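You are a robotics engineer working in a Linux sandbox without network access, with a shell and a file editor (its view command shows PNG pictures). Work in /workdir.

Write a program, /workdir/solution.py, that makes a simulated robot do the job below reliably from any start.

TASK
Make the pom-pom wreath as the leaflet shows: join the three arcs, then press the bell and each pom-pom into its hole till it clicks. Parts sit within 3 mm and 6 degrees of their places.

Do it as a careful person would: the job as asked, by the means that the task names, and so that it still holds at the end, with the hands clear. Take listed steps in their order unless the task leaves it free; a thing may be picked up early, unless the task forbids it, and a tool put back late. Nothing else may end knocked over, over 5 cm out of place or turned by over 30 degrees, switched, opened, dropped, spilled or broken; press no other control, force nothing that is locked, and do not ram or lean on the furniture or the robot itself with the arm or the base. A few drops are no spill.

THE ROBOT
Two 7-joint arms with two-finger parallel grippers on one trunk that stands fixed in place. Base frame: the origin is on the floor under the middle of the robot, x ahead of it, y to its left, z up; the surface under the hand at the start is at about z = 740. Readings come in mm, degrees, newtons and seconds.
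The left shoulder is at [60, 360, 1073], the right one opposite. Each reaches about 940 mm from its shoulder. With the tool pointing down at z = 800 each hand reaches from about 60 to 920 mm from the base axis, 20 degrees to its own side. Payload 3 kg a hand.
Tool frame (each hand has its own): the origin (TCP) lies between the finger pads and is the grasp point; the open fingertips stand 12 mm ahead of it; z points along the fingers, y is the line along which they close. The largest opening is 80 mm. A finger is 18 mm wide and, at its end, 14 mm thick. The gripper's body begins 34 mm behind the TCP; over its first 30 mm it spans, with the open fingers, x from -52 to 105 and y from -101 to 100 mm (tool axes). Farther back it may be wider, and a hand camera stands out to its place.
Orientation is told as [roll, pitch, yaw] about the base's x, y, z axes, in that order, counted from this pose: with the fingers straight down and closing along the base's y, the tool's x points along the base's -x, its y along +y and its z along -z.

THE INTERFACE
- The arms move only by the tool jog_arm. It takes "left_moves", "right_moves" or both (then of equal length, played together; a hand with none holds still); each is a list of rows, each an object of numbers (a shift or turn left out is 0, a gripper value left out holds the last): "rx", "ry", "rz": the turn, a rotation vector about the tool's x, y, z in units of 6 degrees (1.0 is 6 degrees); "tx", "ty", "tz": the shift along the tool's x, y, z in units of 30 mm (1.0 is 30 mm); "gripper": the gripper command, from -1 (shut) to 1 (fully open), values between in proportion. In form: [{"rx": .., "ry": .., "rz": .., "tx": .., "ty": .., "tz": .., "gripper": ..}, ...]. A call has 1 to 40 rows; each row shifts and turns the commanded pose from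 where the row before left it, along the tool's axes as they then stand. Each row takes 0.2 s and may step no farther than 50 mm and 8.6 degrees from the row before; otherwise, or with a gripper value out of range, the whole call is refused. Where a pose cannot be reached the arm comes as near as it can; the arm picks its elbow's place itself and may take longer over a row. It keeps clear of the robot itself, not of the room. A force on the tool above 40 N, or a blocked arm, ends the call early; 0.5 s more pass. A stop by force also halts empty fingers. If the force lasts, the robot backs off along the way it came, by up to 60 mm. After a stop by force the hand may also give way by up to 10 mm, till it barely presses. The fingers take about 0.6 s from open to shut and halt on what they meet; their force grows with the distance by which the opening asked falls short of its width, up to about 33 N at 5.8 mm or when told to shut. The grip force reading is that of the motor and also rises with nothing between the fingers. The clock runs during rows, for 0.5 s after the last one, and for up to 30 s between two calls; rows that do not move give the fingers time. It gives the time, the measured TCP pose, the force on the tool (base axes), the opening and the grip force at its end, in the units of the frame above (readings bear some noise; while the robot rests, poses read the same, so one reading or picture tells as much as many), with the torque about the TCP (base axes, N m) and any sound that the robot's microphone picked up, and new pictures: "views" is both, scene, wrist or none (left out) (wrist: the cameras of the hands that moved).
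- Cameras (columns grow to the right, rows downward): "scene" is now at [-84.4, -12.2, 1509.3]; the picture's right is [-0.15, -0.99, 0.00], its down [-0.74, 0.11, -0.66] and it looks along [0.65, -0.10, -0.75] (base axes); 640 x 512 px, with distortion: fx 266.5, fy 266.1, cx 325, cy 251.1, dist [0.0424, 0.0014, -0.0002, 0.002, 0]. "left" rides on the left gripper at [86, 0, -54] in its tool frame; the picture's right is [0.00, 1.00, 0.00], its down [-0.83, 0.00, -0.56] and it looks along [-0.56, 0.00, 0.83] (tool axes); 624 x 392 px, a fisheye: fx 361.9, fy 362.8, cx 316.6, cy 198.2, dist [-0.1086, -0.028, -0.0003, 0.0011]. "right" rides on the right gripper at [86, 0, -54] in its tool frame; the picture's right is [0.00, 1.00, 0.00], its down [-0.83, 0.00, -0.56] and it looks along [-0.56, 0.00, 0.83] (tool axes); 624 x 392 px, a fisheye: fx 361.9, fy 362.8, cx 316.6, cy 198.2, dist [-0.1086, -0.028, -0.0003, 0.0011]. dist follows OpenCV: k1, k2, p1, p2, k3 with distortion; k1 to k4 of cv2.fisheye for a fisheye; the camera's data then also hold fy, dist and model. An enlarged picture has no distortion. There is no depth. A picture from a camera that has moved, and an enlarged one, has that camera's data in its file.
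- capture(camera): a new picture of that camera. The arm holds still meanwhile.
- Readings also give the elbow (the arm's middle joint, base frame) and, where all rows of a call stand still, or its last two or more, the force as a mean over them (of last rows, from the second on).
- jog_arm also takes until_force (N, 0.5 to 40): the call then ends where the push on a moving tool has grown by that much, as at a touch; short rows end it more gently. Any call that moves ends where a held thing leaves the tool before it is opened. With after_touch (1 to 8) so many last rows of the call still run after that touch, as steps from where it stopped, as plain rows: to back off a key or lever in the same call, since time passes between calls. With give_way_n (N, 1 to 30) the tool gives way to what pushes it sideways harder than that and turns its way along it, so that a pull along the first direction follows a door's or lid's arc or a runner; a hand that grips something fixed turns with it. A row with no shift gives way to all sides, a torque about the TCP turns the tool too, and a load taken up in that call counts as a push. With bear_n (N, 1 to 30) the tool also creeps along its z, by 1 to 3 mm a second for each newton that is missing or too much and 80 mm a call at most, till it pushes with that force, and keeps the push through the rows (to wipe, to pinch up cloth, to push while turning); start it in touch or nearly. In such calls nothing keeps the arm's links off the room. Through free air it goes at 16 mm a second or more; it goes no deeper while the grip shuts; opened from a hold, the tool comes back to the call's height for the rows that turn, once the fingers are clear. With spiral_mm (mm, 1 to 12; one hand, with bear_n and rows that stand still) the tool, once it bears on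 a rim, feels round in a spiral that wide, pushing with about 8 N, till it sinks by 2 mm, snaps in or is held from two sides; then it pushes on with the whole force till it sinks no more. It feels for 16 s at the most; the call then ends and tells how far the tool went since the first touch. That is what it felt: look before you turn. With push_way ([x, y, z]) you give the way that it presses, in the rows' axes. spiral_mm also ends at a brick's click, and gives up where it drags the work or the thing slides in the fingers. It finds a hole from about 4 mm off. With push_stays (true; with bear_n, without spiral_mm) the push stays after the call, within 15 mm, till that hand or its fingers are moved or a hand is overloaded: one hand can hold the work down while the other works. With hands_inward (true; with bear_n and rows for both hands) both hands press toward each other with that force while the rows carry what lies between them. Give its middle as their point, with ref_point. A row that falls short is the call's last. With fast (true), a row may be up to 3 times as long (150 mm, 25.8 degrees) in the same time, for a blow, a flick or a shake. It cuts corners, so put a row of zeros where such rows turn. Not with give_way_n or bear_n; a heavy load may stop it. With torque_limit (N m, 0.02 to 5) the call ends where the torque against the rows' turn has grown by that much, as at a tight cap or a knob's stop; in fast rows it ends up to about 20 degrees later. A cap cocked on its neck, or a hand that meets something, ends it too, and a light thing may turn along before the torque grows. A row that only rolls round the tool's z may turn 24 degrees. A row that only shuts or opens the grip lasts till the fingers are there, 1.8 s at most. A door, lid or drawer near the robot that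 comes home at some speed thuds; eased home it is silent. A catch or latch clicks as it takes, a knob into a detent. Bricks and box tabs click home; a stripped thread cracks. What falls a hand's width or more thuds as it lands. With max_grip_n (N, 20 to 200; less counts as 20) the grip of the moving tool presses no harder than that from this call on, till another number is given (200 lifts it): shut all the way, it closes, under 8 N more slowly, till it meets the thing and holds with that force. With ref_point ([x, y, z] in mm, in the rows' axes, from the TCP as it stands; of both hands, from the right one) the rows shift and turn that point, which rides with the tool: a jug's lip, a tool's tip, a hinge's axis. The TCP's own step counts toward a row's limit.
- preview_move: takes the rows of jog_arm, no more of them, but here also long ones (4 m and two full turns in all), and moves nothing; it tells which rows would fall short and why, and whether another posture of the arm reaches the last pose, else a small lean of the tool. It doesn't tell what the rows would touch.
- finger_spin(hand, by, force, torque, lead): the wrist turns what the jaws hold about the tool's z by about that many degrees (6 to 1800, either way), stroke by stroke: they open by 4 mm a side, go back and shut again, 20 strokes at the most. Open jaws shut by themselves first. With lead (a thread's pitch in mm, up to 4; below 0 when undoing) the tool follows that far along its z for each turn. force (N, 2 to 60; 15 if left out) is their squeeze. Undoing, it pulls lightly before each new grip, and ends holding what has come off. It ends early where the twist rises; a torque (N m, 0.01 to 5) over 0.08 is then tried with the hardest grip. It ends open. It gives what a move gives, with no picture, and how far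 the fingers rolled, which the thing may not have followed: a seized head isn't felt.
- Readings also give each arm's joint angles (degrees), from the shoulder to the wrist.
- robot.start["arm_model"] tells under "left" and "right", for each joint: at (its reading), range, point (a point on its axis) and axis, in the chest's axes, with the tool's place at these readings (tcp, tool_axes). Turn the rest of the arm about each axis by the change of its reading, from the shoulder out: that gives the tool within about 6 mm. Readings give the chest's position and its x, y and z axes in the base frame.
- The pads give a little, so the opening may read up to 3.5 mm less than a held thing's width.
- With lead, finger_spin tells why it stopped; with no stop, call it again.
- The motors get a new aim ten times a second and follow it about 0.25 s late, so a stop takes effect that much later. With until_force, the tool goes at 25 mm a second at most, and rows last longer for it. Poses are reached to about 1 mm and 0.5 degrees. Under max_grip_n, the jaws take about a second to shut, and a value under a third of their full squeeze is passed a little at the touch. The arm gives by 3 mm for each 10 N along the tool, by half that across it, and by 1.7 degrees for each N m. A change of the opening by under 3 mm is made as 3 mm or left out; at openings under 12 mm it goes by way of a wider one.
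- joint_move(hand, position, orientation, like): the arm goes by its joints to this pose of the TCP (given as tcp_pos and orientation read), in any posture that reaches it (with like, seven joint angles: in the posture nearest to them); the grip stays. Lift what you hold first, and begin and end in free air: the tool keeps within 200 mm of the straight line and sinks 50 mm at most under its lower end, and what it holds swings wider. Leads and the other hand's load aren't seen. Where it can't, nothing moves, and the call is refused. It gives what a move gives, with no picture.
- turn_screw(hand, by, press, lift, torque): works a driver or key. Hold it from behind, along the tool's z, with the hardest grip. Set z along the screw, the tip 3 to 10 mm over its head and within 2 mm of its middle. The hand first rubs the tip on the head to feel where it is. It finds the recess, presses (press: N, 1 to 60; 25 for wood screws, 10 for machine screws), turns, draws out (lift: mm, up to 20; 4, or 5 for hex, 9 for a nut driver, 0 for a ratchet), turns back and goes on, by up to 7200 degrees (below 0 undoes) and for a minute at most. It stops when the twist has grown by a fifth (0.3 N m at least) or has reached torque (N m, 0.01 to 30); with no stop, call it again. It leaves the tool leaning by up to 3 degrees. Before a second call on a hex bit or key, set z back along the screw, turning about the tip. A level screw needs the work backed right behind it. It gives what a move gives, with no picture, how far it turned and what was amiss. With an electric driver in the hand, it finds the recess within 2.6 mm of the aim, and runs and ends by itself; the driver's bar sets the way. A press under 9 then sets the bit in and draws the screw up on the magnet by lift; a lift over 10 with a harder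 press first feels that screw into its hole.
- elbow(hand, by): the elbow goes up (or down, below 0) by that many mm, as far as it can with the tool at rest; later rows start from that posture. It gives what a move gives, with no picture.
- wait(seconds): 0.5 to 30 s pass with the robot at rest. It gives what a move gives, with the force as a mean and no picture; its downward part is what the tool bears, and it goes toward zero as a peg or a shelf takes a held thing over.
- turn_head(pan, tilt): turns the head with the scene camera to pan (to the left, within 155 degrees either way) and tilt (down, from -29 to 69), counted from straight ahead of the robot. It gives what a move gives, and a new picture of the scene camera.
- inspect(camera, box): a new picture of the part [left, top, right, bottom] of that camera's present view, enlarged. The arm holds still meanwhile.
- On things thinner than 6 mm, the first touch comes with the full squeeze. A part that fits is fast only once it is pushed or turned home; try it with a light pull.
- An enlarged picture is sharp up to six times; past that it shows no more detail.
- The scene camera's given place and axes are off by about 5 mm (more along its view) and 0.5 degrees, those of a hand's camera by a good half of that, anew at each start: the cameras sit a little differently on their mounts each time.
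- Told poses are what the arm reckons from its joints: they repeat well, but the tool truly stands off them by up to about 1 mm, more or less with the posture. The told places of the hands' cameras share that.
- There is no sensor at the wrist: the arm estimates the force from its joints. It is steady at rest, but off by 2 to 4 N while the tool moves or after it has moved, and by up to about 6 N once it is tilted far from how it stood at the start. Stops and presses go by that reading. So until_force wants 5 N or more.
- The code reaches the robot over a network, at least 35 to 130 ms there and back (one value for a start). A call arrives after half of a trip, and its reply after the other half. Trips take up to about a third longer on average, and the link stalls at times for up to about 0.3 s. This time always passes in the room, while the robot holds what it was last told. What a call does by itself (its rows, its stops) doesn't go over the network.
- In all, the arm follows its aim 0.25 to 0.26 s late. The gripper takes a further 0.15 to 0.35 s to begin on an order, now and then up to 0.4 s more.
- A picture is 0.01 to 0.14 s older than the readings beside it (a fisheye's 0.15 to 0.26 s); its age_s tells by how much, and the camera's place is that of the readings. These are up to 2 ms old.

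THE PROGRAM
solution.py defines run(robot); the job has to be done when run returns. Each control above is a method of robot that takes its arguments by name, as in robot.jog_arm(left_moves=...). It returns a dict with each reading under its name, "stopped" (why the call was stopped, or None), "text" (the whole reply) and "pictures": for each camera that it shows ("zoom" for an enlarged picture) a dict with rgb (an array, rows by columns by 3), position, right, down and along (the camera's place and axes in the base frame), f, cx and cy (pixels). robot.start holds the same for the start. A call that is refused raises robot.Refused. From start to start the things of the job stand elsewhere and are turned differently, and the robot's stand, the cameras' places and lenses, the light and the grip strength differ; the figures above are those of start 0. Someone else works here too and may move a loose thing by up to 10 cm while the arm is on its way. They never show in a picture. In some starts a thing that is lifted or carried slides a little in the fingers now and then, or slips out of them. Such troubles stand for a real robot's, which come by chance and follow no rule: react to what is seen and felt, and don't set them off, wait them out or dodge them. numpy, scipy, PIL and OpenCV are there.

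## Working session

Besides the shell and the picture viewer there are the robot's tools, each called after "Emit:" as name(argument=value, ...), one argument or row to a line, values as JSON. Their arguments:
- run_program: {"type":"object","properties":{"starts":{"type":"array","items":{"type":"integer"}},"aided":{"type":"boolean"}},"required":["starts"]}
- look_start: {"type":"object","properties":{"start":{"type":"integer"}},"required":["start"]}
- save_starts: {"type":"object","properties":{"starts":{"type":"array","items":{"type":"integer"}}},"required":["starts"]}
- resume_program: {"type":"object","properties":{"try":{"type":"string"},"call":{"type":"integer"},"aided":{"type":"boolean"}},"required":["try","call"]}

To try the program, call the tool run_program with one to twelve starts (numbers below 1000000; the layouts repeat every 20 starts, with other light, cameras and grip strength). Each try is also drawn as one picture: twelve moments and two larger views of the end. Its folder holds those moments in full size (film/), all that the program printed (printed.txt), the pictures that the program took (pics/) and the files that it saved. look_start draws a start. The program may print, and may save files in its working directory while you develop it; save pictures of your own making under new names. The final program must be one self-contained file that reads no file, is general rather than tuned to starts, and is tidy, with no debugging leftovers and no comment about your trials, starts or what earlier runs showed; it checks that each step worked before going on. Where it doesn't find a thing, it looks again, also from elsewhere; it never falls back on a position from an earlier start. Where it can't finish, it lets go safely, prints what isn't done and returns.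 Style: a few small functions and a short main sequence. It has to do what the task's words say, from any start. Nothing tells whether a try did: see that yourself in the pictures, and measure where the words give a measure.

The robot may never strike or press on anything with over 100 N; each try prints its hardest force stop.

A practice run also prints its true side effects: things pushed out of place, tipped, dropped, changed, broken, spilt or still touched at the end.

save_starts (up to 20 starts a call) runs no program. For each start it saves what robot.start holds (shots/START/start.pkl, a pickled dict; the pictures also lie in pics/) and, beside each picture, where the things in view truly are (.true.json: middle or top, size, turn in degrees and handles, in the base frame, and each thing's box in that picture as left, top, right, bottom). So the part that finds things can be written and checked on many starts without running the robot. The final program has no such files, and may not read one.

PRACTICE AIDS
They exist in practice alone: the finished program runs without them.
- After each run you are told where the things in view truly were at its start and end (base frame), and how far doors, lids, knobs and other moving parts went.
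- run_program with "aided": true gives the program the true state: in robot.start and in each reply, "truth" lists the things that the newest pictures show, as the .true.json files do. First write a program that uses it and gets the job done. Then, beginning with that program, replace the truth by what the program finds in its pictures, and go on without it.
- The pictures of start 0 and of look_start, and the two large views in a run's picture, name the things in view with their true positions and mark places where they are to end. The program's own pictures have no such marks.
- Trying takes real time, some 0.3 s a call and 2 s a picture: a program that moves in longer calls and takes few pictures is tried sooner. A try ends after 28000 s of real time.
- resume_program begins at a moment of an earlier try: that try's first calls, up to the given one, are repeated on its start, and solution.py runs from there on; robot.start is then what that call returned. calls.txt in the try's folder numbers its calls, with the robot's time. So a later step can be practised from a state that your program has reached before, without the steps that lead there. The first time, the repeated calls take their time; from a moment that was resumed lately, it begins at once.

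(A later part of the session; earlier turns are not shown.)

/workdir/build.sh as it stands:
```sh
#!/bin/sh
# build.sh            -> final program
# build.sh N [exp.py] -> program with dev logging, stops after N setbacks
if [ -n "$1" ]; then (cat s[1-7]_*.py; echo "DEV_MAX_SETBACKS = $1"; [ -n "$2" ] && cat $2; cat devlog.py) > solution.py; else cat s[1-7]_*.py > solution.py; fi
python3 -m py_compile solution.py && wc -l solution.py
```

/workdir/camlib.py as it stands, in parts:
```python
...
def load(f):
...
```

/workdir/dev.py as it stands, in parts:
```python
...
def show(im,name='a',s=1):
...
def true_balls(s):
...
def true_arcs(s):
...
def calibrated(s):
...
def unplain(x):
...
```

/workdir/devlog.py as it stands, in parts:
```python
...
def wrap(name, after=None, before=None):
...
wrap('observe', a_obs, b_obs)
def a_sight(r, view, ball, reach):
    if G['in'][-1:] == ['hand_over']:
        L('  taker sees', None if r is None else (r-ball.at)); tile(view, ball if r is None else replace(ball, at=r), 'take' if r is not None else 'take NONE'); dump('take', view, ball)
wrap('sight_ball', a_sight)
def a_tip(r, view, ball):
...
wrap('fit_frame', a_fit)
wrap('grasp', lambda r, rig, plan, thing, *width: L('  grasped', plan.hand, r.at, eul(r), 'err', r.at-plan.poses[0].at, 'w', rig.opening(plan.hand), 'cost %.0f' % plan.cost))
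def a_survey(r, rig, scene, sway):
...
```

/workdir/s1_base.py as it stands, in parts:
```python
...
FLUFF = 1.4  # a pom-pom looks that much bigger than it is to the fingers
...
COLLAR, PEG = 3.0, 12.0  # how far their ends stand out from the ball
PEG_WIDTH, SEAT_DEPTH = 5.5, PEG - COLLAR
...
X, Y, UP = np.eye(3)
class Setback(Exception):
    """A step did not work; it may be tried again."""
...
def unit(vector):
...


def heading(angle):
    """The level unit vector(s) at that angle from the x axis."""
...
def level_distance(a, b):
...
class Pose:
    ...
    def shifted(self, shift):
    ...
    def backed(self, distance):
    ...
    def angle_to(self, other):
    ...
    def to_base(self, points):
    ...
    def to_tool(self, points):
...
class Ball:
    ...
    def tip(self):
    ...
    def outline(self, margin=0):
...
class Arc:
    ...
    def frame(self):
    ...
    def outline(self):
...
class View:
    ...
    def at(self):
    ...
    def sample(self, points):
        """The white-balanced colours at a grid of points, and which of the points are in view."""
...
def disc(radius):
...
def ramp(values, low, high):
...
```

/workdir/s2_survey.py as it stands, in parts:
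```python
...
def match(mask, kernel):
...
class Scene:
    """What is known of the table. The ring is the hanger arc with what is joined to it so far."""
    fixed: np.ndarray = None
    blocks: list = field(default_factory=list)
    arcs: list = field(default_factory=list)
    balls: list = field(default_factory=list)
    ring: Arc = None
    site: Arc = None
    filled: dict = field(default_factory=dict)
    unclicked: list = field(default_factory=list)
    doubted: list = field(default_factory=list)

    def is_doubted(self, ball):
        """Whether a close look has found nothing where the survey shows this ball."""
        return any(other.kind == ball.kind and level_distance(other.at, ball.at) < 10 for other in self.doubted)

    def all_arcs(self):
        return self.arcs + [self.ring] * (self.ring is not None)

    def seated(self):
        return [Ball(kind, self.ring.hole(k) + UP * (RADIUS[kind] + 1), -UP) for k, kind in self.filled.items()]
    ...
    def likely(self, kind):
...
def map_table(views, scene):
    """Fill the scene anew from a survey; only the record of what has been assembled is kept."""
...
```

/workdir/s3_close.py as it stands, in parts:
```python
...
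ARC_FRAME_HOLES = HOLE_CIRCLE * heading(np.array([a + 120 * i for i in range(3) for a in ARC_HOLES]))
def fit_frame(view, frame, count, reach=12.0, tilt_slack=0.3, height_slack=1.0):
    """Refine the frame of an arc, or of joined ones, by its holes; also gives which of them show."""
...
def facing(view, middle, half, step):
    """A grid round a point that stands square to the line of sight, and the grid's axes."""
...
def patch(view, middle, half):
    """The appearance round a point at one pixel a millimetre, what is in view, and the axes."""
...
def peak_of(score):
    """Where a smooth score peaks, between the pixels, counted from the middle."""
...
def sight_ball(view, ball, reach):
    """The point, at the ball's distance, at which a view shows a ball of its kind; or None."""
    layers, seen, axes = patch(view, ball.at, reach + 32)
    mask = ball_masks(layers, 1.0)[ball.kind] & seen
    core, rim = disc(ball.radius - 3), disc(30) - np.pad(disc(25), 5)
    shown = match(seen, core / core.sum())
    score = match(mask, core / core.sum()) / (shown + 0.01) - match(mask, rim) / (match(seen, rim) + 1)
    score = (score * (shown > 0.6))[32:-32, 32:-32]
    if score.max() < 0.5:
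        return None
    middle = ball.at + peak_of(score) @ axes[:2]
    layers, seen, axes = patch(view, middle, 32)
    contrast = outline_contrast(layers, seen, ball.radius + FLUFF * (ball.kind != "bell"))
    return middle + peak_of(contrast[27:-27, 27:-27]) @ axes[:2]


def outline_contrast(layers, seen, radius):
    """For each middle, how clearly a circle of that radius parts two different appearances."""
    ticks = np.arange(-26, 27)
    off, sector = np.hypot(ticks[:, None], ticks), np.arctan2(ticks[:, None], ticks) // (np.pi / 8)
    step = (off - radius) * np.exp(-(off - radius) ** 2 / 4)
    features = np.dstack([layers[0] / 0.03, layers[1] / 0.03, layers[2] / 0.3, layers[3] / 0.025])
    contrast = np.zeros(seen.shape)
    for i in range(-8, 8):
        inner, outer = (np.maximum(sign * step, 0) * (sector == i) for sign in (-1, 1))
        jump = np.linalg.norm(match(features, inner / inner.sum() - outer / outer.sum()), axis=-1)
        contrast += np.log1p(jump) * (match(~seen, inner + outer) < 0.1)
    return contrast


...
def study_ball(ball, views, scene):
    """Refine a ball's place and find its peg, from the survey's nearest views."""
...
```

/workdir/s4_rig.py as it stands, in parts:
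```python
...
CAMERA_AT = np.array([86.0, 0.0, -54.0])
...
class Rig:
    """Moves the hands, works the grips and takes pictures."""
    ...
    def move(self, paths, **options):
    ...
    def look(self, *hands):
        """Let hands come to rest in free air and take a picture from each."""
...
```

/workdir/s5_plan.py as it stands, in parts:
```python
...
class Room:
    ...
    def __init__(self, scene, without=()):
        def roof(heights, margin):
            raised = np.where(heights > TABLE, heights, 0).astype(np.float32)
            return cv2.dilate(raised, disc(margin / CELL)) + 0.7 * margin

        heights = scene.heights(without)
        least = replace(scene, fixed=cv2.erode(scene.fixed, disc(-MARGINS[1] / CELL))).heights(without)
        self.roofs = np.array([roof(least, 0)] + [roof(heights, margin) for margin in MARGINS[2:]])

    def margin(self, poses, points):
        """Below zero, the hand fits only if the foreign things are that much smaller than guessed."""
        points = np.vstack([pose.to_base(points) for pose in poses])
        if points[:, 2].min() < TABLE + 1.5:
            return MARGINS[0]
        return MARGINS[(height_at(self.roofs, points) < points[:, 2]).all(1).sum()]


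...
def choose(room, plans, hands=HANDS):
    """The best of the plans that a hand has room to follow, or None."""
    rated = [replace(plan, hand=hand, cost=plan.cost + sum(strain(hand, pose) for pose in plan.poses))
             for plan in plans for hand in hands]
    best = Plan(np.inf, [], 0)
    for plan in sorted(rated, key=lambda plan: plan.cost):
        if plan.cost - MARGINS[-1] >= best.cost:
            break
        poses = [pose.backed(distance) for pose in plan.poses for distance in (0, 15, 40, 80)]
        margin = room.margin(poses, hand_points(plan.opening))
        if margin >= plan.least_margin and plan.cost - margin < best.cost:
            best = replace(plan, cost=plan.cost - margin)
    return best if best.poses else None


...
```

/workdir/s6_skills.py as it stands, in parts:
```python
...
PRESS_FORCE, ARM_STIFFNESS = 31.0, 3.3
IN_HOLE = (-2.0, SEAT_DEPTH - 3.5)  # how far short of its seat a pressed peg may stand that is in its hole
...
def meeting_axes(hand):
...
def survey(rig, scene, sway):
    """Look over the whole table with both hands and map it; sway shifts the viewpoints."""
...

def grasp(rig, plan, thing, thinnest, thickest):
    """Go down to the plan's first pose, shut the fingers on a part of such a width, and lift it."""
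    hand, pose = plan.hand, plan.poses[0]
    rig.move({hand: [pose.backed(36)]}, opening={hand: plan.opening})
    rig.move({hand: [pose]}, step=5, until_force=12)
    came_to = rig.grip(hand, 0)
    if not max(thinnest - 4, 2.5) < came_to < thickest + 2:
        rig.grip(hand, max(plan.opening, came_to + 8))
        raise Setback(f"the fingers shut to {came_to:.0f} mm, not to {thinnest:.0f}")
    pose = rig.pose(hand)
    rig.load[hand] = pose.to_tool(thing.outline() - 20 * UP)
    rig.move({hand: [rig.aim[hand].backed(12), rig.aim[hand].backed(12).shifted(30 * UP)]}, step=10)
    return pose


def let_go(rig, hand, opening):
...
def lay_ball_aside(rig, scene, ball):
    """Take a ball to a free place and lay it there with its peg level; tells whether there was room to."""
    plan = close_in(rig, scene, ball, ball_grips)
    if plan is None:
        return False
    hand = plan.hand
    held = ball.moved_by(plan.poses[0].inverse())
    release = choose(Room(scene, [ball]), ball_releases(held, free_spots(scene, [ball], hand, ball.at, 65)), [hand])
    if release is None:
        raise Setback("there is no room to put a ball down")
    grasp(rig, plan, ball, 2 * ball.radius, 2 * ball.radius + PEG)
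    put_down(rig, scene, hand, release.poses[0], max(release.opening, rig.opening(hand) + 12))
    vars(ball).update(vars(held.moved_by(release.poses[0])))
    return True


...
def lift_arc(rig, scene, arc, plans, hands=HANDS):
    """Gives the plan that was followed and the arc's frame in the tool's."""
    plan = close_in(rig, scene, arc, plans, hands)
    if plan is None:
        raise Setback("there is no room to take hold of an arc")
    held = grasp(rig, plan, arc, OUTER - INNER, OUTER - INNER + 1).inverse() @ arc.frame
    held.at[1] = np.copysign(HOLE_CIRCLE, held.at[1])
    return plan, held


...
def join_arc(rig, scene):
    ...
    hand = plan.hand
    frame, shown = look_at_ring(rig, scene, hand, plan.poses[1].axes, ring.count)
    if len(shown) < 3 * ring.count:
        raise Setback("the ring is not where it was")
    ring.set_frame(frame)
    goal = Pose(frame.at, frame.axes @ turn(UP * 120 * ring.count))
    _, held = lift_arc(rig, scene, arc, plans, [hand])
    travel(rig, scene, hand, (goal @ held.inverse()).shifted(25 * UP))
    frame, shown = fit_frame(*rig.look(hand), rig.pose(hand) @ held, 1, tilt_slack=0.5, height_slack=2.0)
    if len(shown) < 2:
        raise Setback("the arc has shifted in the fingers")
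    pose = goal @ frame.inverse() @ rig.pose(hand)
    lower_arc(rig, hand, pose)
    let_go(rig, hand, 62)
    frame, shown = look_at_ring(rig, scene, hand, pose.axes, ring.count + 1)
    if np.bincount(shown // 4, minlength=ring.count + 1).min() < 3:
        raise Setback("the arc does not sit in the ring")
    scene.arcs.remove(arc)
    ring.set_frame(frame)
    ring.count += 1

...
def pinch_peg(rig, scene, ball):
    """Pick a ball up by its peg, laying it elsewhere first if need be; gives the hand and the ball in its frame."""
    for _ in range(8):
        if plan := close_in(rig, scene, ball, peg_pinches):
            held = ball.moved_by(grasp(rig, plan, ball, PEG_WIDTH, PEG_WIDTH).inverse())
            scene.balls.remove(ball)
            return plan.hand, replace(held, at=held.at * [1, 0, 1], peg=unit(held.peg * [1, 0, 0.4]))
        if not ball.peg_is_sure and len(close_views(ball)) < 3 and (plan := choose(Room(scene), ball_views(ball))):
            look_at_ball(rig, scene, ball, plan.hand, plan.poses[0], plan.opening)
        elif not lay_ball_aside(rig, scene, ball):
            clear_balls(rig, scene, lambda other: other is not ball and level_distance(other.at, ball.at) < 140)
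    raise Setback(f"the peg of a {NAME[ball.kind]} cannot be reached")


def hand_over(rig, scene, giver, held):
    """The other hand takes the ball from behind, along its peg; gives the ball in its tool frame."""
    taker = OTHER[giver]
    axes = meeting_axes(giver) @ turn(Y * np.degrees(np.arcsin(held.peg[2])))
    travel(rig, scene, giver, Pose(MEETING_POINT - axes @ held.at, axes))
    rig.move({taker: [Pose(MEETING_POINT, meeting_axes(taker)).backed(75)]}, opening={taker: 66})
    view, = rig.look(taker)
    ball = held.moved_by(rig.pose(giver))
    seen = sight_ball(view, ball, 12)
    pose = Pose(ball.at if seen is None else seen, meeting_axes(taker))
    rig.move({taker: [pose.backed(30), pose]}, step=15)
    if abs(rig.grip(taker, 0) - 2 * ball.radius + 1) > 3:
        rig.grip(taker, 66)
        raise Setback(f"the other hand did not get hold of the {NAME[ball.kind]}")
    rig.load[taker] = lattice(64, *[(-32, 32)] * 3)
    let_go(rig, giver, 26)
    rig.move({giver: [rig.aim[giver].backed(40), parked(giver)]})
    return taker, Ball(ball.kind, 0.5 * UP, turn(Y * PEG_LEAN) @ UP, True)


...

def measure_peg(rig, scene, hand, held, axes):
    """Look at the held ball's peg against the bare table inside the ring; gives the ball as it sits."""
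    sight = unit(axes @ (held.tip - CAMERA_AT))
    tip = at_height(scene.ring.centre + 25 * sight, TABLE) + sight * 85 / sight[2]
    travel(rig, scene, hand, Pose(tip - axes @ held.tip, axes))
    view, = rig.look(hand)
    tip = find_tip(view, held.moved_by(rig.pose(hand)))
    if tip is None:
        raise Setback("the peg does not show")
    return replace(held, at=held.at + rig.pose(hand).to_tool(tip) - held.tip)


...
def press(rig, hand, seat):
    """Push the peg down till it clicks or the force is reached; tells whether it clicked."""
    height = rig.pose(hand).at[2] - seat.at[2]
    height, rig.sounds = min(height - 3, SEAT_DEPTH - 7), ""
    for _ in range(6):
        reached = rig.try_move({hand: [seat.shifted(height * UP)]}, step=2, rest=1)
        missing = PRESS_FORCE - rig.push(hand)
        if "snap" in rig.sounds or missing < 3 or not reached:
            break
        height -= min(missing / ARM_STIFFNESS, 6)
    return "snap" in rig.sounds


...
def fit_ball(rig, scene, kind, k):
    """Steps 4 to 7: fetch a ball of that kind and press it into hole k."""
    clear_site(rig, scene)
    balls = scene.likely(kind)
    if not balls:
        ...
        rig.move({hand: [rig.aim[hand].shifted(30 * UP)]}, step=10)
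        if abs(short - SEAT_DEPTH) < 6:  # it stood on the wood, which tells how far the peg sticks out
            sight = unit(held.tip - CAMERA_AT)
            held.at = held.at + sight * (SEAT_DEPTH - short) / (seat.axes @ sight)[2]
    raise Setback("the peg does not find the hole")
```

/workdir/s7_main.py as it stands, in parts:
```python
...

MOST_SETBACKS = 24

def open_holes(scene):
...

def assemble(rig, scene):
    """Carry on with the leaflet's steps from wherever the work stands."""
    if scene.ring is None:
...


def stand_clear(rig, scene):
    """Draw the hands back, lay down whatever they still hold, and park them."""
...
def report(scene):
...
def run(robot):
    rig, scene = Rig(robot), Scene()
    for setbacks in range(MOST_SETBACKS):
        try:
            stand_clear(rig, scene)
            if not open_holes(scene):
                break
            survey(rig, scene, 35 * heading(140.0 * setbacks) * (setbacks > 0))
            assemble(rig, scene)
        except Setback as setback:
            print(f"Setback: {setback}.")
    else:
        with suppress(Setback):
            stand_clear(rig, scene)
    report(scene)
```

View /workdir/v/a.png

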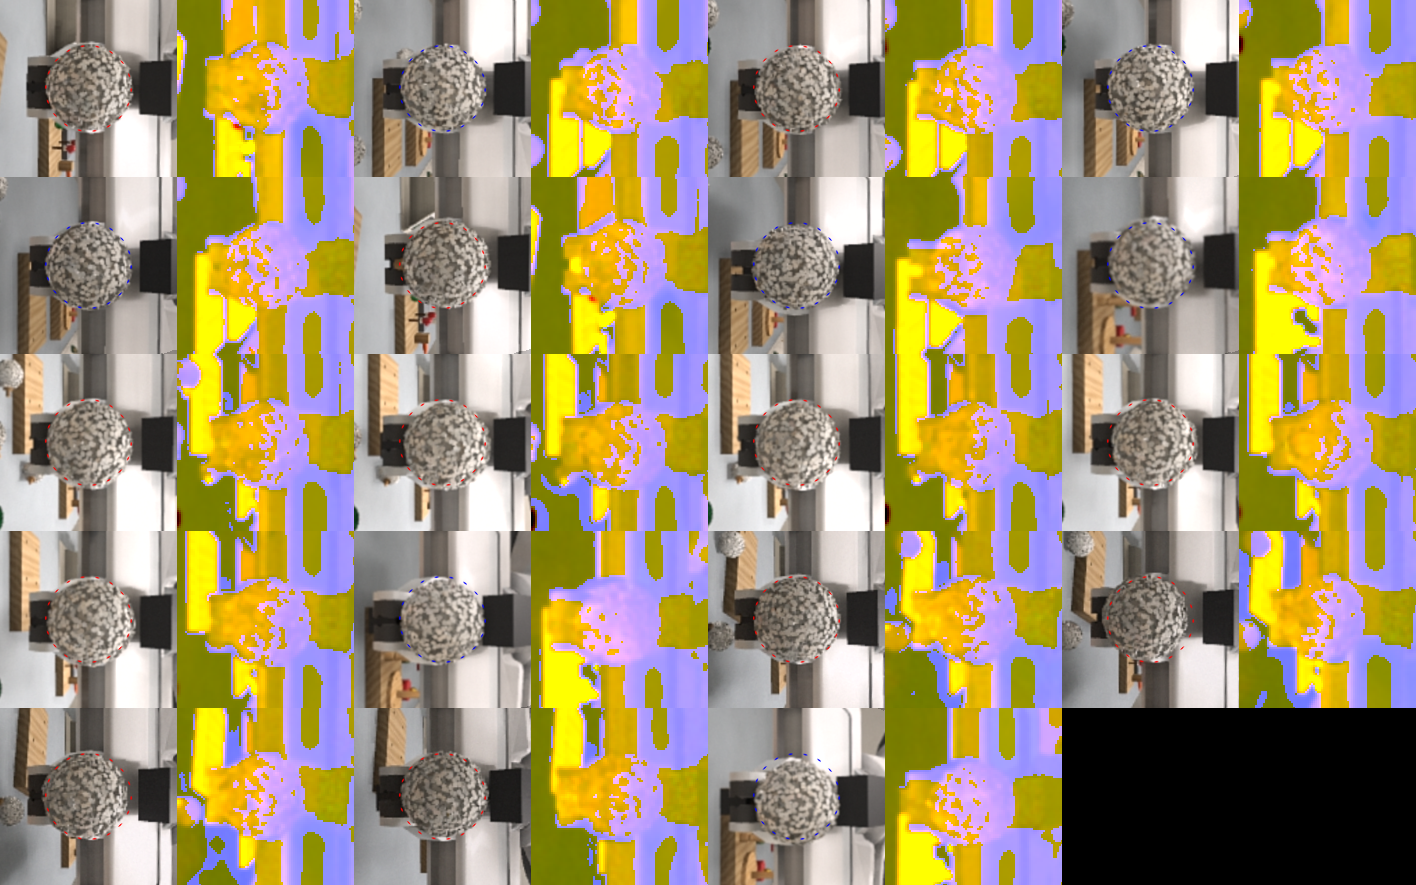

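```bash
cd /workdir && python3 - <<'EOF'
p='s3_close.py'; s=open(p).read()
old=s[s.index('    middle = ball.at + peak_of(score) @ axes[:2]'):s.index('def outline_contrast')]
new='''    return centre_on_outline(view, replace(ball, at=ball.at + peak_of(score) @ axes[:2]), 5)


def centre_on_outline(view, ball, reach):
    """The point near a ball's middle round which a view shows an outline of its size."""
    layers, seen, axes = patch(view, ball.at, reach + 27)
    contrast = outline_contrast(layers, seen, ball.radius + FLUFF * (ball.kind != "bell"))
    return ball.at + peak_of(contrast[27:-27, 27:-27]) @ axes[:2]


'''
s=s.replace(old,new); open(p,'w').write(s)
EOF
cat > t23.py <<'EOF'
from dev import *
T=[]; rng=np.random.default_rng(0)
for r in sys.argv[1:]:
  for f in sorted(glob.glob(f'runs/{r}*/d_take*.pkl')):
    v,b=unplain(pickle.load(open(f,'rb')))
    q=centre_on_outline(v,b,12); P,ax=facing(v,q,32,0.5)
    e=[np.linalg.norm(np.cross(centre_on_outline(v,replace(b,at=b.at+8*heading(a)[:2]@ax[:2]),12)-q,ax[2])) for a in (0,90,180,270)]
    rgb,seen=v.sample(P); im=np.ascontiguousarray(np.clip(rgb*np.where(seen,1,.75)[...,None],0,255).astype(np.uint8)); n=len(im)//2
    for a in range(0,360,20): cv2.ellipse(im,(n*16,n*16),(int((b.radius+1.4*(b.kind!='bell'))/.5*16),)*2,0,a,a+6,(0,0,255),1,cv2.LINE_AA,4)
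    cv2.putText(im,'%.1f %.1f e%.1f'%(*((q-b.at)@ax[:2].T),max(e)),(2,11),0,.42,(0,0,255),1)
    T.append(im)
T+=[T[0]*0]*(-len(T)%10)
show(np.vstack([np.hstack(T[i:i+10]) for i in range(0,len(T),10)]))
EOF
python3 t23.py 027_start41 027_start48 025_start27
```

```text
(no output)
```

View /workdir/v/a.png

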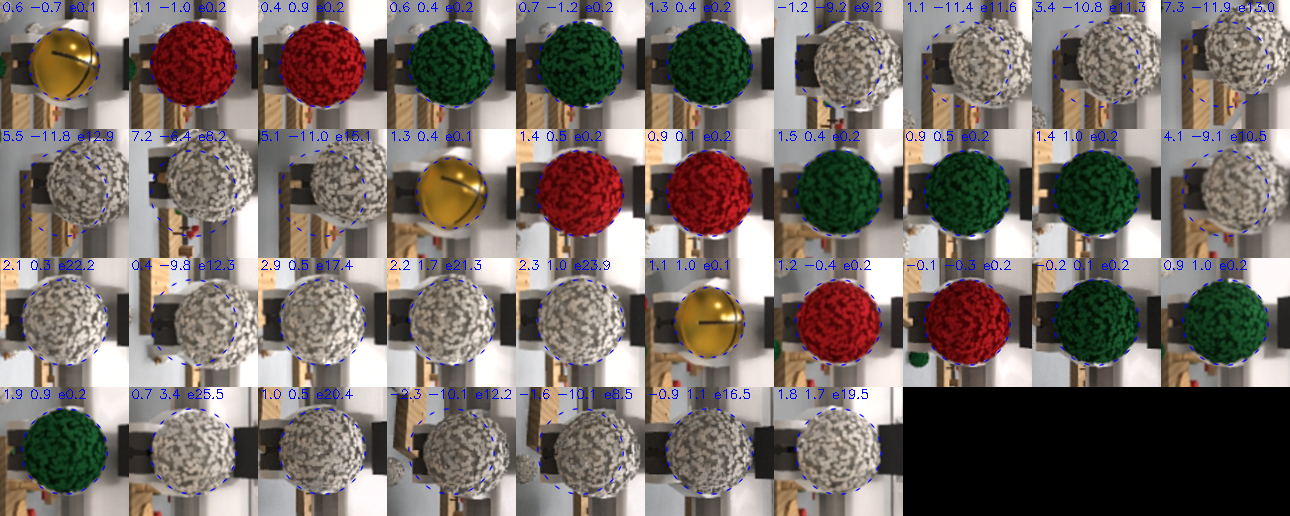

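```bash
cd /workdir && cat > t23.py <<'EOF'
from dev import *
def speckle(view,at):
    plane, axes = facing(view, at, 38, 0.5)
    logs = np.log(view.sample(plane)[0].mean(-1) + 10)
    return np.sqrt(abs(cv2.cornerMinEigenVal(cv2.GaussianBlur(logs,(0,0),0.8), 6))), axes
def sight_speckles(view, ball, reach=12):
    s,axes=speckle(view,ball.at)
    m=ramp(s,0.003,0.008)
    core=np.pad(disc(42),10); rim=disc(52)-core
    score=match(m,core/core.sum()-0.5*rim/rim.sum())[52:-52,52:-52]
    return ball.at+0.5*peak_of(score)@axes[:2], score.max()
T=[]; rng=np.random.default_rng(0)
for r in sys.argv[1:]:
  for f in sorted(glob.glob(f'runs/{r}*/d_take*.pkl')):
    v,b=unplain(pickle.load(open(f,'rb')))
    if b.kind!='white': continue
    q,sc=sight_speckles(v,b); P,ax=facing(v,q,38,0.5)
    e=[np.linalg.norm(np.cross(sight_speckles(v,replace(b,at=b.at+8*heading(a)[:2]@ax[:2]),12)[0]-q,ax[2])) for a in (0,90,180,270)]
    rgb,seen=v.sample(P); im=np.ascontiguousarray(np.clip(rgb*np.where(seen,1,.75)[...,None],0,255).astype(np.uint8)); n=len(im)//2
    for a in range(0,360,20): cv2.ellipse(im,(n*16,n*16),(int((b.radius+1.4*(b.kind!='bell'))/.5*16),)*2,0,a,a+6,(0,0,255),1,cv2.LINE_AA,4)
    cv2.putText(im,'%.1f %.1f e%.1f %.2f'%(*((q-b.at)@ax[:2].T),max(e),sc),(2,11),0,.42,(0,0,255),1)
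    T.append(np.hstack([im,np.dstack([speckle(v,q)[0]*255/0.02]*3)]))
T+=[T[0]*0]*(-len(T)%4)
show(np.vstack([np.hstack(T[i:i+4]) for i in range(0,len(T),4)]))
EOF
python3 t23.py 027_start41 027_start48 025_start27
```

```text
(no output)
```

View /workdir/v/a.png

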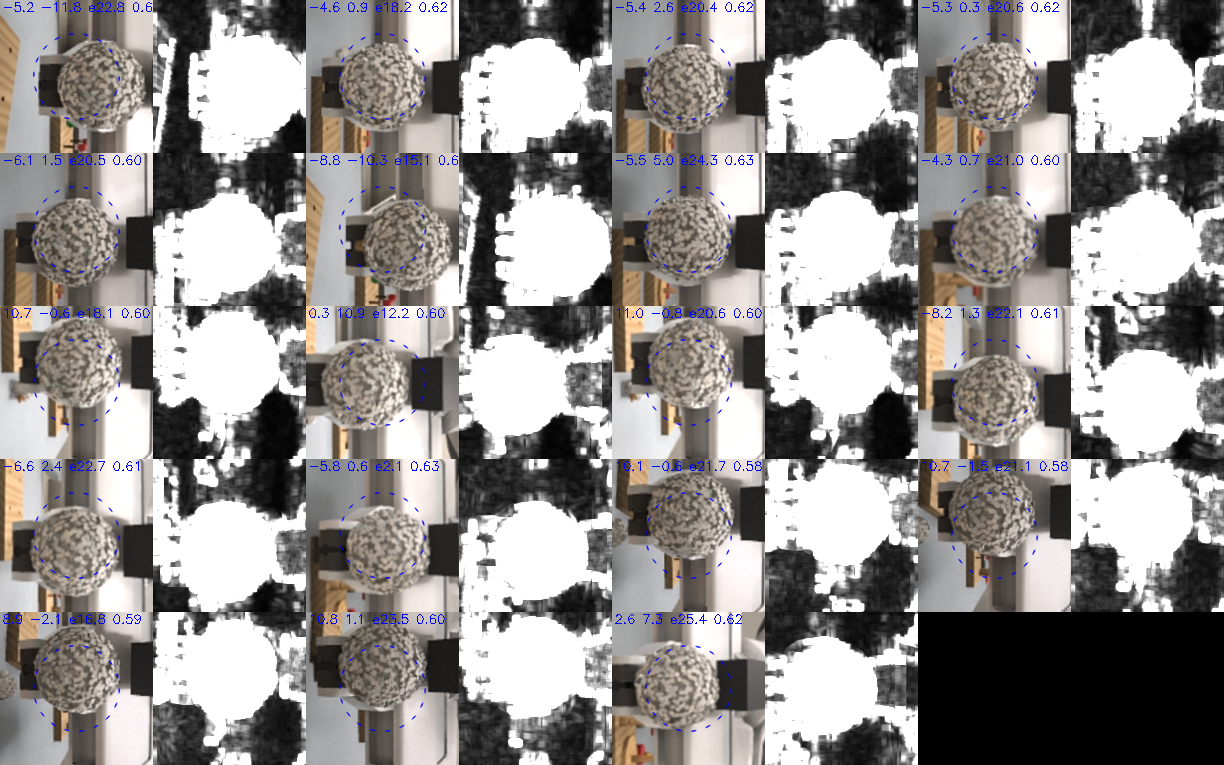

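```bash
cd /workdir && sed -i 's/    return np.sqrt(abs(cv2.cornerMinEigenVal(cv2.GaussianBlur(logs,(0,0),0.8), 6))), axes/    s=np.sqrt(abs(cv2.cornerMinEigenVal(cv2.GaussianBlur(logs,(0,0),0.6), 5))); return s\/np.median(s[56:-56,56:-56]), axes/; s/m=ramp(s,0.003,0.008)/m=ramp(s,0.3,0.6)/; s/speckle(v,q)\[0\]\*255\/0.02/speckle(v,q)[0]*255/' t23.py && python3 t23.py 027_start41 027_start48 025_start27
```

```text
(no output)
```

View /workdir/v/a.png

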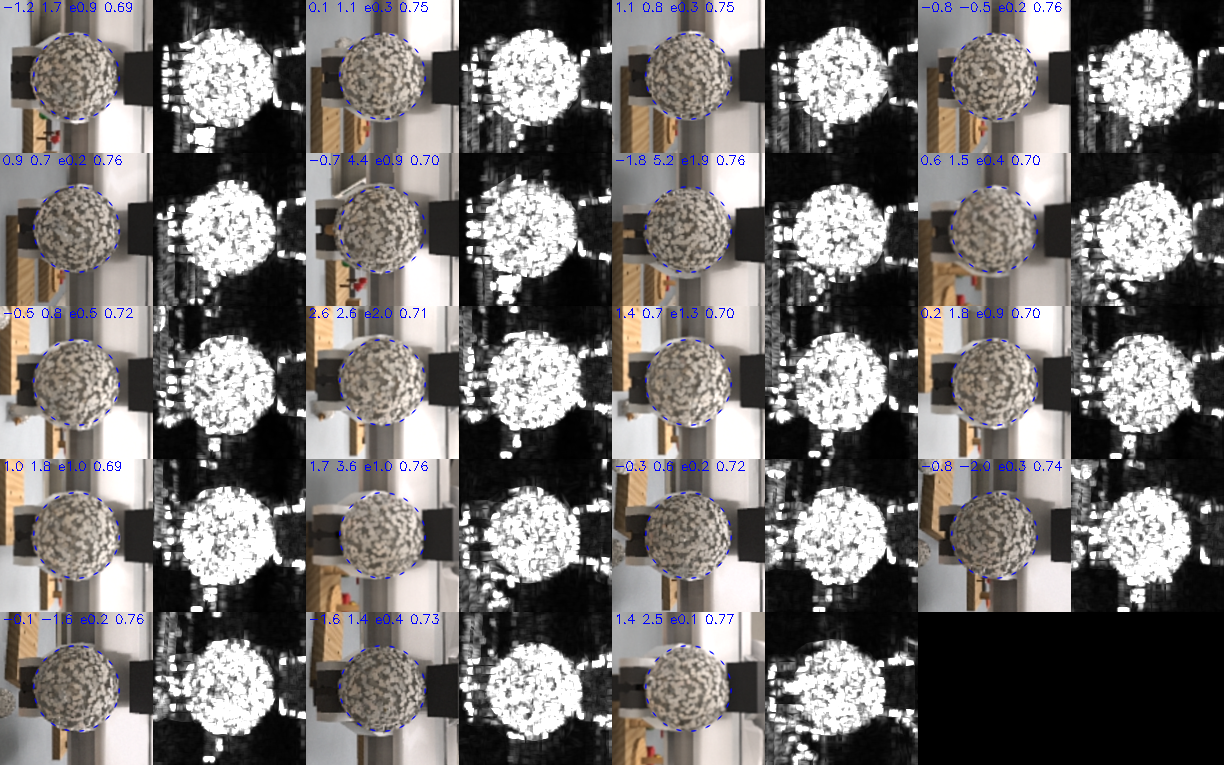

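```bash
cd /workdir && python3 - <<'EOF'
def sub(p,*pairs):
    s=open(p).read()
    for a,b in pairs:
        assert s.count(a)==1,(p,a,s.count(a)); s=s.replace(a,b)
    open(p,'w').write(s)
sub('s3_close.py',('''def outline_contrast(''','''def sight_held_ball(view, ball):
    """The point at which a view shows a ball in the other hand; there only its speckles tell a white one."""
    if ball.kind != "white":
        return centre_on_outline(view, ball, 12)
    step = 0.5
    plane, axes = facing(view, ball.at, 39, step)
    logs = cv2.GaussianBlur(np.log(view.sample(plane)[0].mean(-1) + 10), (0, 0), 0.6)
    speckle = np.sqrt(abs(cv2.cornerMinEigenVal(logs, 5)))
    speckled = ramp(speckle / np.median(speckle[58:-58, 58:-58]), 0.3, 0.6)
    core = np.pad(disc(44), 10)
    rim = disc(54) - core
    score = match(speckled, core / core.sum() - 0.5 * rim / rim.sum())
    return ball.at + step * peak_of(score[54:-54, 54:-54]) @ axes[:2]


def outline_contrast('''))
sub('s2_survey.py',('''    doubted: list = field(default_factory=list)
''','''    doubted: list = field(default_factory=list)
    failed_grips: list = field(default_factory=list)
'''))
sub('s5_plan.py',('''        self.roofs = np.array(''','''        self.failed_grips = scene.failed_grips
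        self.roofs = np.array('''),
('''    def margin(self, poses''','''    def is_futile(self, pose):
        """Whether a grip much like this one has just failed twice."""
        return sum(level_distance(pose.at, other.at) < 15 and pose.angle_to(other) < 40
                   for other in self.failed_grips) >= 2

    def margin(self, poses'''),
('''plan.cost - margin < best.cost:
''','''plan.cost - margin < best.cost and not room.is_futile(plan.poses[0]):
'''))
sub('s6_skills.py',('def grasp(rig, plan, thing,','def grasp(rig, scene, plan, thing,'),
('''    hand, pose = plan.hand, plan.poses[0]
    rig.move({hand: [pose.backed(36)]}''','''    hand, pose = plan.hand, plan.poses[0]
    scene.failed_grips.append(pose)
    rig.move({hand: [pose.backed(36)]}'''),
('''.shifted(30 * UP)]}, step=10)
    return pose
''','''.shifted(30 * UP)]}, step=10)
    scene.failed_grips.clear()
    return pose
'''),
('    grasp(rig, plan, ball, 2 *','    grasp(rig, scene, plan, ball, 2 *'),
('grasp(rig, plan, arc,','grasp(rig, scene, plan, arc,'),
('grasp(rig, plan, ball, PEG','grasp(rig, scene, plan, ball, PEG'),
('''    frame, shown = fit_frame(*rig.look(hand), rig.pose(hand) @ held, 1, tilt_slack=0.5, height_slack=2.0)
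    if len(shown) < 2:
        raise Setback("the arc has shifted in the fingers")
''','''    frame, shown = fit_frame(*rig.look(hand), rig.pose(hand) @ held, 1, tilt_slack=0.5, height_slack=2.0)
    middle = ARC_FRAME_HOLES[:4].mean(0)
    if len(shown) < 2 or abs(frame.to_base(middle) - (rig.pose(hand) @ held).to_base(middle))[2] > 4:
        raise Setback("the arc has slid in the fingers")
'''),
('''    seen = sight_ball(view, ball, 12)
    pose = Pose(ball.at if seen is None else seen, meeting_axes(taker))
''','''    pose = Pose(sight_held_ball(view, ball), meeting_axes(taker))
'''),
('''    return replace(held, at=held.at + rig.pose(hand).to_tool(tip) - held.tip)
''','''    shift = rig.pose(hand).to_tool(tip) - held.tip
    return deepened(replace(held, at=held.at + shift), -shift[2] / 2)  # it sits off sideways rather than in depth
'''),
('''def measure_peg(''','''def deepened(held, depth):
    """A held ball that lies that much farther out of the hand, on the camera's line of sight to its tip."""
    sight = held.tip - CAMERA_AT
    return replace(held, at=held.at + sight * depth / sight[2])


def measure_peg('''),
('''        if abs(short - SEAT_DEPTH) < 6:  # it stood on the wood, which tells how far the peg sticks out
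            sight = unit(held.tip - CAMERA_AT)
            held.at = held.at + sight * (SEAT_DEPTH - short) / (seat.axes @ sight)[2]
    raise''','''        if not IN_HOLE[0] < short < SEAT_DEPTH + 9:
            raise Setback("the peg met neither its hole nor the wood beside it")
        held = deepened(held, XXX)
    raise'''))
EOF
grep -n "XXX" -B16 s6_skills.py
```

```text
370-        raise Setback(f"no loose {NAME[kind]} is in sight")
371-    ball = min(balls, key=lambda ball: (choose(Room(scene, [ball]), peg_pinches(ball)) is None, not ball.peg_is_sure))
372-    hand, held = hand_over(rig, scene, *pinch_peg(rig, scene, ball))
373-    seat = seat_pose(scene, hand, held, k)
374-    for guess in (0 * X, 0 * X, 2 * X, -2 * X, 2 * Y, -2 * Y):
375-        held = measure_peg(rig, scene, hand, held, seat.axes)
376-        find_hole(rig, scene, hand, seat_pose(scene, hand, held, k, seat), k)
377-        seat = seat_pose(scene, hand, held, k, seat)
378-        clicked, short = insert(rig, hand, seat.shifted(seat.axes @ guess), held)
379-        if clicked or IN_HOLE[0] < short < IN_HOLE[1]:
380-            scene.filled[k] = kind
381-            scene.unclicked += [k] * (not clicked)
382-            return let_go(rig, hand, 2 * held.radius + 10)
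383-        rig.move({hand: [rig.aim[hand].shifted(30 * UP)]}, step=10)
384-        if not IN_HOLE[0] < short < SEAT_DEPTH + 9:
385-            raise Setback("the peg met neither its hole nor the wood beside it")
386:        held = deepened(held, XXX)
```

```bash
cd /workdir && cat > sub.py <<'EOF'
def sub(p,*pairs):
    s=open(p).read()
    for a,b in pairs:
        assert s.count(a)==1,(p,a,s.count(a)); s=s.replace(a,b)
    open(p,'w').write(s)
EOF
python3 - <<'EOF'
from sub import sub
sub('s6_skills.py',('XXX','short - SEAT_DEPTH'),
('sight * depth / sight[2])','sight * depth / (sight @ held.peg))'),
('-shift[2] / 2)  # it sits off sideways rather than in depth','-shift @ held.peg / 2)  # it is off sideways more than in depth'),
('step=2, rest=1)\n        missing','step=2, rest=1, until_force=PRESS_FORCE)\n        missing'))
sub('s7_main.py',('MOST_SETBACKS = 24','PATIENCE = 10  # setbacks in a row at one step of the leaflet'),
('''def assemble(''','''def progress(scene):
    return len(scene.filled) + (scene.ring.count if scene.ring else 0)


def assemble('''),
('''    rig, scene = Rig(robot), Scene()
    for setbacks in range(MOST_SETBACKS):
        try:
            stand_clear(rig, scene)
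            if not open_holes(scene):
                break
            survey(rig, scene, 35 * heading(140.0 * setbacks) * (setbacks > 0))
            assemble(rig, scene)
        except Setback as setback:
            print(f"Setback: {setback}.")
    else:
        with suppress(Setback):
            stand_clear(rig, scene)
    report(scene)''','''    rig, scene, setbacks = Rig(robot), Scene(), []
    while open_holes(scene) and setbacks.count(progress(scene)) < PATIENCE:
        try:
            stand_clear(rig, scene)
            survey(rig, scene, 35 * heading(140.0 * len(setbacks)) * bool(setbacks))
            assemble(rig, scene)
        except Setback as setback:
            print(f"Setback: {setback}.")
            setbacks.append(progress(scene))
    for _ in range(3):
        with suppress(Setback):
            stand_clear(rig, scene)
            break
    report(scene)'''))
sub('devlog.py',("lambda r, rig, plan, thing, *width","lambda r, rig, scene, plan, thing, *width"),
("def a_sight(r, view, ball, reach):","def a_sight(r, view, ball):"),("wrap('sight_ball', a_sight)","wrap('sight_held_ball', a_sight)"))
EOF
grep -n "^def map_wood" -A16 s2_survey.py | head -20; python3 t15.py 2>&1 | tail -12; cat t15.py
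```

```text
237:def map_wood(scene, high, low, balls):
238-    hidden = footprint(ball.outline(2) for ball in balls)
239-    blocks = fit_shapes(closed(is_wood(*high[:2]), 4), hidden, block_outline, range(0, 180, 2), 0.74)
240-    scene.blocks = [block_outline(*fit) for fit in islice(blocks, 2)]
241-    red = low[1] > 0.35
242-    wood = closed(is_wood(*low[:2]) & ~red, 4) & ~footprint(scene.blocks)
243-    joined = scene.ring.count if scene.ring and scene.ring.count > 1 else 0
244-    scene.ring = scene.site = spot_ring(scene, wood, red & ~hidden, hidden, balls) if joined else None
245-    if joined:
246-        wood &= ~grown(footprint([scene.ring.outline()]), 2)
247-    scene.arcs = list(islice(spot_arcs(wood, hidden, 1), 3 - joined))
248-    for arc in scene.arcs:
249-        arc.has_loop = not joined and bool(height_at(red & ~hidden, arc.loop(8)).mean() > 0.2)
250-
251-
252-def map_balls(scene, patches, busy):
253-    """Keep the likeliest patches; those on a leaflet or another kit are unlikely."""
Traceback (most recent call last):
  File "/workdir/t15.py", line 13, in <module>
    show(np.vstack(ims))
         ~~~~~~~~~^^^^^
ValueError: need at least one array to concatenate
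from dev import *
ims=[]
for s in map(int,sys.argv[1:]):
    sc=pickle.load(open(f'v/scene{s}.pkl','rb')); V=calibrated(s)
    sc=Scene(); map_table(V,sc)
    for b in sc.balls: study_ball(b,V,sc)
    pickle.dump(sc,open(f'v/scene{s}.pkl','wb'))
    im=draw_scene(sc)[20:400,60:720]
    low=np.zeros(MAP_SHAPE+(3,)); w=np.zeros(MAP_SHAPE)
    for v in V:
        rgb,seen=v.sample(table_plane(755)); k=seen*((v.at[2]-755)/np.linalg.norm(table_plane(755)-v.at,axis=-1))**30; low+=rgb*k[...,None]; w+=k
    ims.append(np.hstack([im,(low/(w[...,None]+1e-30))[::-1,::-1][20:400,60:720]]))
show(np.vstack(ims))
```

```bash
cd /workdir && cat > t24.py <<'EOF'
from dev import *
from multiprocessing import Pool
def one(s):
    old=pickle.load(open(f'v/scene{s}.pkl','rb')); V=calibrated(s)
    sc=Scene(); map_table(V,sc)
    for b in sc.balls: study_ball(b,V,sc)
    tb=true_balls(s); ta=true_arcs(s)
    miss=[(t.kind,t.at[:2]) for t in tb if min([99]+[level_distance(t.at,b.at) for b in sc.likely(t.kind)])>16]
    ae=[min([99]+[level_distance(t.outline(),a.outline()).max() for a in sc.arcs]) for t in ta]
    return s,len(tb),miss,np.round(ae),[a.has_loop for a in sc.arcs],len(sc.blocks),'sure',sum(b.peg_is_sure for b in sc.balls),sum(b.peg_is_sure for b in old.balls),len(sc.balls),len(old.balls)
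for r in Pool(3).map(one,range(20,30)): print(*r)
EOF
nproc; python3 t24.py
```

```text
2
20 12 [] [6. 3. 5.] [True, False, False] 2 sure 9 9 14 14
21 12 [] [3. 4. 4.] [False, True, False] 2 sure 11 11 13 13
22 12 [] [2. 1. 2.] [False, True, False] 2 sure 10 11 14 14
23 12 [] [3. 2. 3.] [True, False, False] 2 sure 12 12 14 14
24 12 [] [2. 3. 1.] [False, True, False] 2 sure 12 12 14 14
25 12 [] [3. 4. 3.] [False, False, True] 2 sure 9 9 14 13
26 12 [] [0. 2. 2.] [False, True, False] 2 sure 10 11 14 14
27 12 [] [2. 4. 3.] [False, False, True] 2 sure 12 13 15 15
28 12 [] [2. 4. 3.] [False, False, False] 2 sure 10 9 13 13
29 12 [('white', array([ 596.31, -445.01]))] [1. 3. 0.] [False, False, True] 2 sure 11 11 14 14
```

```bash
cd /workdir && ./build.sh 20
```

```text
1708 solution.py
```

Emit:
run_program(
  starts=[40,42,43],
  aided=true,
)

```text
start 40: the program ran to its end; ended at 911 s after 484 calls; force stops 0; side effects: none; picture: runs/028_start40/film.png
truly, at the start (base frame, mm): hanger arc middle [728.0, -17.0, 746.0], turned -73.0 degrees; wreath arc middle [468.0, -3.0, 746.0], turned 3.0 degrees; wreath arc middle [648.0, -185.0, 746.0], turned -179.0 degrees; big white pom-pom middle [539.0, 131.0, 760.0], turned -111.0 degrees; wreath bell middle [669.0, -192.0, 770.0], turned 21.0 degrees; big white pom-pom middle [743.0, 109.0, 760.0], turned 103.0 degrees; big green pom-pom middle [809.0, -313.0, 760.0], turned -179.0 degrees; big white pom-pom middle [767.0, -227.0, 760.0], turned -42.0 degrees; big red pom-pom middle [815.0, 50.0, 757.0], turned -101.0 degrees; big white pom-pom middle [887.0, 324.0, 757.0], turned 143.0 degrees; big green pom-pom middle [665.0, -14.0, 760.0], turned -37.0 degrees; big white pom-pom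 middle [566.0, -433.0, 760.0], turned -121.0 degrees; big red pom-pom middle [682.0, -241.0, 757.0], turned 106.0 degrees; big white pom-pom middle [798.0, -401.0, 760.0], turned -160.0 degrees; big green pom-pom middle [634.0, -80.0, 760.0], turned -160.0 degrees; pom-pom block middle [715.0, 256.0, 751.0], turned -79.0 degrees
truly, at the end (base frame, mm): hanger arc middle [412.0, -118.0, 746.0], turned 179.0 degrees; wreath arc middle [473.0, -6.0, 746.0], turned -61.0 degrees; wreath arc middle [353.0, -4.0, 746.0], turned 59.0 degrees; big white pom-pom middle [434.0, -125.0, 768.0], turned -165.0 degrees; wreath bell middle [389.0, -125.0, 765.0], turned -47.0 degrees; big white pom-pom middle [476.0, 22.0, 768.0], turned 133.0 degrees; big green pom-pom middle [327.0, -61.0, 768.0], turned 114.0 degrees; big white pom-pom middle [328.0, -16.0, 768.0], turned -138.0 degrees; big red pom-pom middle [351.0, 23.0, 768.0], turned -90.0 degrees; big white pom-pom middle [350.0, -101.0, 768.0], turned -61.0 degrees; big green pom-pom middle [474.0, -104.0, 768.0], turned -137.0 degrees; big white pom-pom middle [391.0, 45.0, 768.0], turned 119.0 degrees; big red pom-pom middle [498.0, -18.0, 769.0], turned -63.0 degrees; big white pom-pom middle [498.0, -64.0, 768.0], turned -107.0 degrees; big green pom-pom middle [437.0, 45.0, 768.0], turned -16.0 degrees; turned post middle [633.0, -527.0, 825.0], turned -90.0 degrees
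The wreath is made.
time 910.5 misses 2

start 42: the program ran to its end; ended at 1145 s after 587 calls; force stops 0; side effects: none; picture: runs/028_start42/film.png
truly, at the start (base frame, mm): hanger arc middle [671.0, -9.0, 746.0], turned 1.0 degrees; wreath arc middle [599.0, 152.0, 746.0], turned -4.0 degrees; wreath arc middle [584.0, -126.0, 746.0], turned -178.0 degrees; big white pom-pom middle [370.0, 274.0, 757.0], turned -161.0 degrees; wreath bell middle [725.0, -345.0, 758.0], turned 148.0 degrees; big white pom-pom middle [519.0, -17.0, 757.0], turned 108.0 degrees; big green pom-pom middle [563.0, -384.0, 760.0], turned 165.0 degrees; big white pom-pom middle [668.0, -185.0, 761.0], turned 140.0 degrees; big red pom-pom middle [722.0, 189.0, 760.0], turned 34.0 degrees; big white pom-pom middle [621.0, 174.0, 772.0], turned -3.0 degrees; big green pom-pom middle [573.0, 57.0, 757.0], turned 14.0 degrees; big white pom-pom middle [733.0, -280.0, 760.0], turned 36.0 degrees; big red pom-pom middle [453.0, -157.0, 760.0], turned 171.0 degrees; big white pom-pom middle [598.0, -183.0, 757.0], turned 115.0 degrees; big green pom-pom middle [546.0, 425.0, 760.0], turned -23.0 degrees; pom-pom block middle [595.0, -270.0, 751.0], turned -90.0 degrees
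truly, at the end (base frame, mm): hanger arc middle [482.0, 42.0, 746.0], turned -59.0 degrees; wreath arc middle [354.0, 36.0, 746.0], turned 60.0 degrees; wreath arc middle [415.0, -67.0, 746.0], turned -180.0 degrees; big white pom-pom middle [438.0, -83.0, 768.0], turned 49.0 degrees; wreath bell middle [499.0, 25.0, 766.0], turned -41.0 degrees; big white pom-pom middle [476.0, 64.0, 768.0], turned -180.0 degrees; big green pom-pom middle [330.0, -22.0, 768.0], turned -69.0 degrees; big white pom-pom middle [329.0, 24.0, 768.0], turned -119.0 degrees; big red pom-pom middle [393.0, -83.0, 768.0], turned 179.0 degrees; big white pom-pom middle [390.0, 86.0, 769.0], turned 50.0 degrees; big green pom-pom middle [437.0, 87.0, 768.0], turned 60.0 degrees; big white pom-pom middle [500.0, -20.0, 768.0], turned -102.0 degrees; big red pom-pom middle [352.0, 63.0, 768.0], turned -134.0 degrees; big white pom-pom middle [353.0, -60.0, 768.0], turned -63.0 degrees; big green pom-pom middle [477.0, -60.0, 768.0], turned 30.0 degrees; turned post middle [583.0, -477.0, 825.0], turned -90.0 degrees
Setback: the peg met neither its hole nor the wood beside it.
Setback: the red pom-pom is not where it was seen.
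The wreath is made.
time 1145.0 misses 3

start 43: the program ran to its end; ended at 1337 s after 672 calls; force stops 0; side effects: none; picture: runs/028_start43/film.png
truly, at the start (base frame, mm): hanger arc middle [672.0, -16.0, 746.0], turned -50.0 degrees; wreath arc middle [413.0, -30.0, 746.0], turned -19.0 degrees; wreath arc middle [584.0, -226.0, 746.0], turned -178.0 degrees; big white pom-pom middle [465.0, 94.0, 760.0], turned -149.0 degrees; wreath bell middle [709.0, -316.0, 763.0], turned 31.0 degrees; big white pom-pom middle [595.0, -109.0, 760.0], turned -125.0 degrees; big green pom-pom middle [706.0, -274.0, 760.0], turned -80.0 degrees; big white pom-pom middle [745.0, -238.0, 760.0], turned -159.0 degrees; big red pom-pom middle [730.0, 275.0, 760.0], turned -7.0 degrees; big white pom-pom middle [766.0, 184.0, 760.0], turned -100.0 degrees; big green pom-pom middle [561.0, 360.0, 760.0], turned -81.0 degrees; big white pom-pom middle [721.0, -426.0, 760.0], turned 10.0 degrees; big red pom-pom middle [439.0, -306.0, 760.0], turned -123.0 degrees; big white pom-pom middle [560.0, -259.0, 772.0], turned -28.0 degrees; big green pom-pom middle [375.0, -136.0, 757.0], turned 70.0 degrees; pom-pom block middle [579.0, 224.0, 751.0], turned -85.0 degrees
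truly, at the end (base frame, mm): hanger arc middle [419.0, -188.0, 746.0], turned -178.0 degrees; wreath arc middle [476.0, -73.0, 746.0], turned -59.0 degrees; wreath arc middle [356.0, -76.0, 746.0], turned 61.0 degrees; big white pom-pom middle [356.0, -173.0, 768.0], turned -43.0 degrees; wreath bell middle [396.0, -195.0, 766.0], turned -88.0 degrees; big white pom-pom middle [502.0, -130.0, 768.0], turned -86.0 degrees; big green pom-pom middle [437.0, -23.0, 768.0], turned 177.0 degrees; big white pom-pom middle [392.0, -25.0, 768.0], turned -170.0 degrees; big red pom-pom middle [501.0, -84.0, 768.0], turned 99.0 degrees; big white pom-pom middle [331.0, -88.0, 768.0], turned 63.0 degrees; big green pom-pom middle [480.0, -170.0, 768.0], turned -149.0 degrees; big white pom-pom middle [477.0, -45.0, 768.0], turned -57.0 degrees; big red pom-pom middle [353.0, -48.0, 768.0], turned -115.0 degrees; big white pom-pom middle [441.0, -194.0, 768.0], turned -171.0 degrees; big green pom-pom middle [332.0, -134.0, 768.0], turned -171.0 degrees; tall fir tree middle [490.0, 570.0, 798.0], turned -90.0 degrees
Setback: the peg met neither its hole nor the wood beside it.
Setback: the white pom-pom is not where it was seen.
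Setback: the white pom-pom is not where it was seen.
Setback: the white pom-pom is not where it was seen.
Setback: the white pom-pom is not where it was seen.
Setback: the white pom-pom is not where it was seen.
The wreath is made.
time 1336.8 misses 11
```

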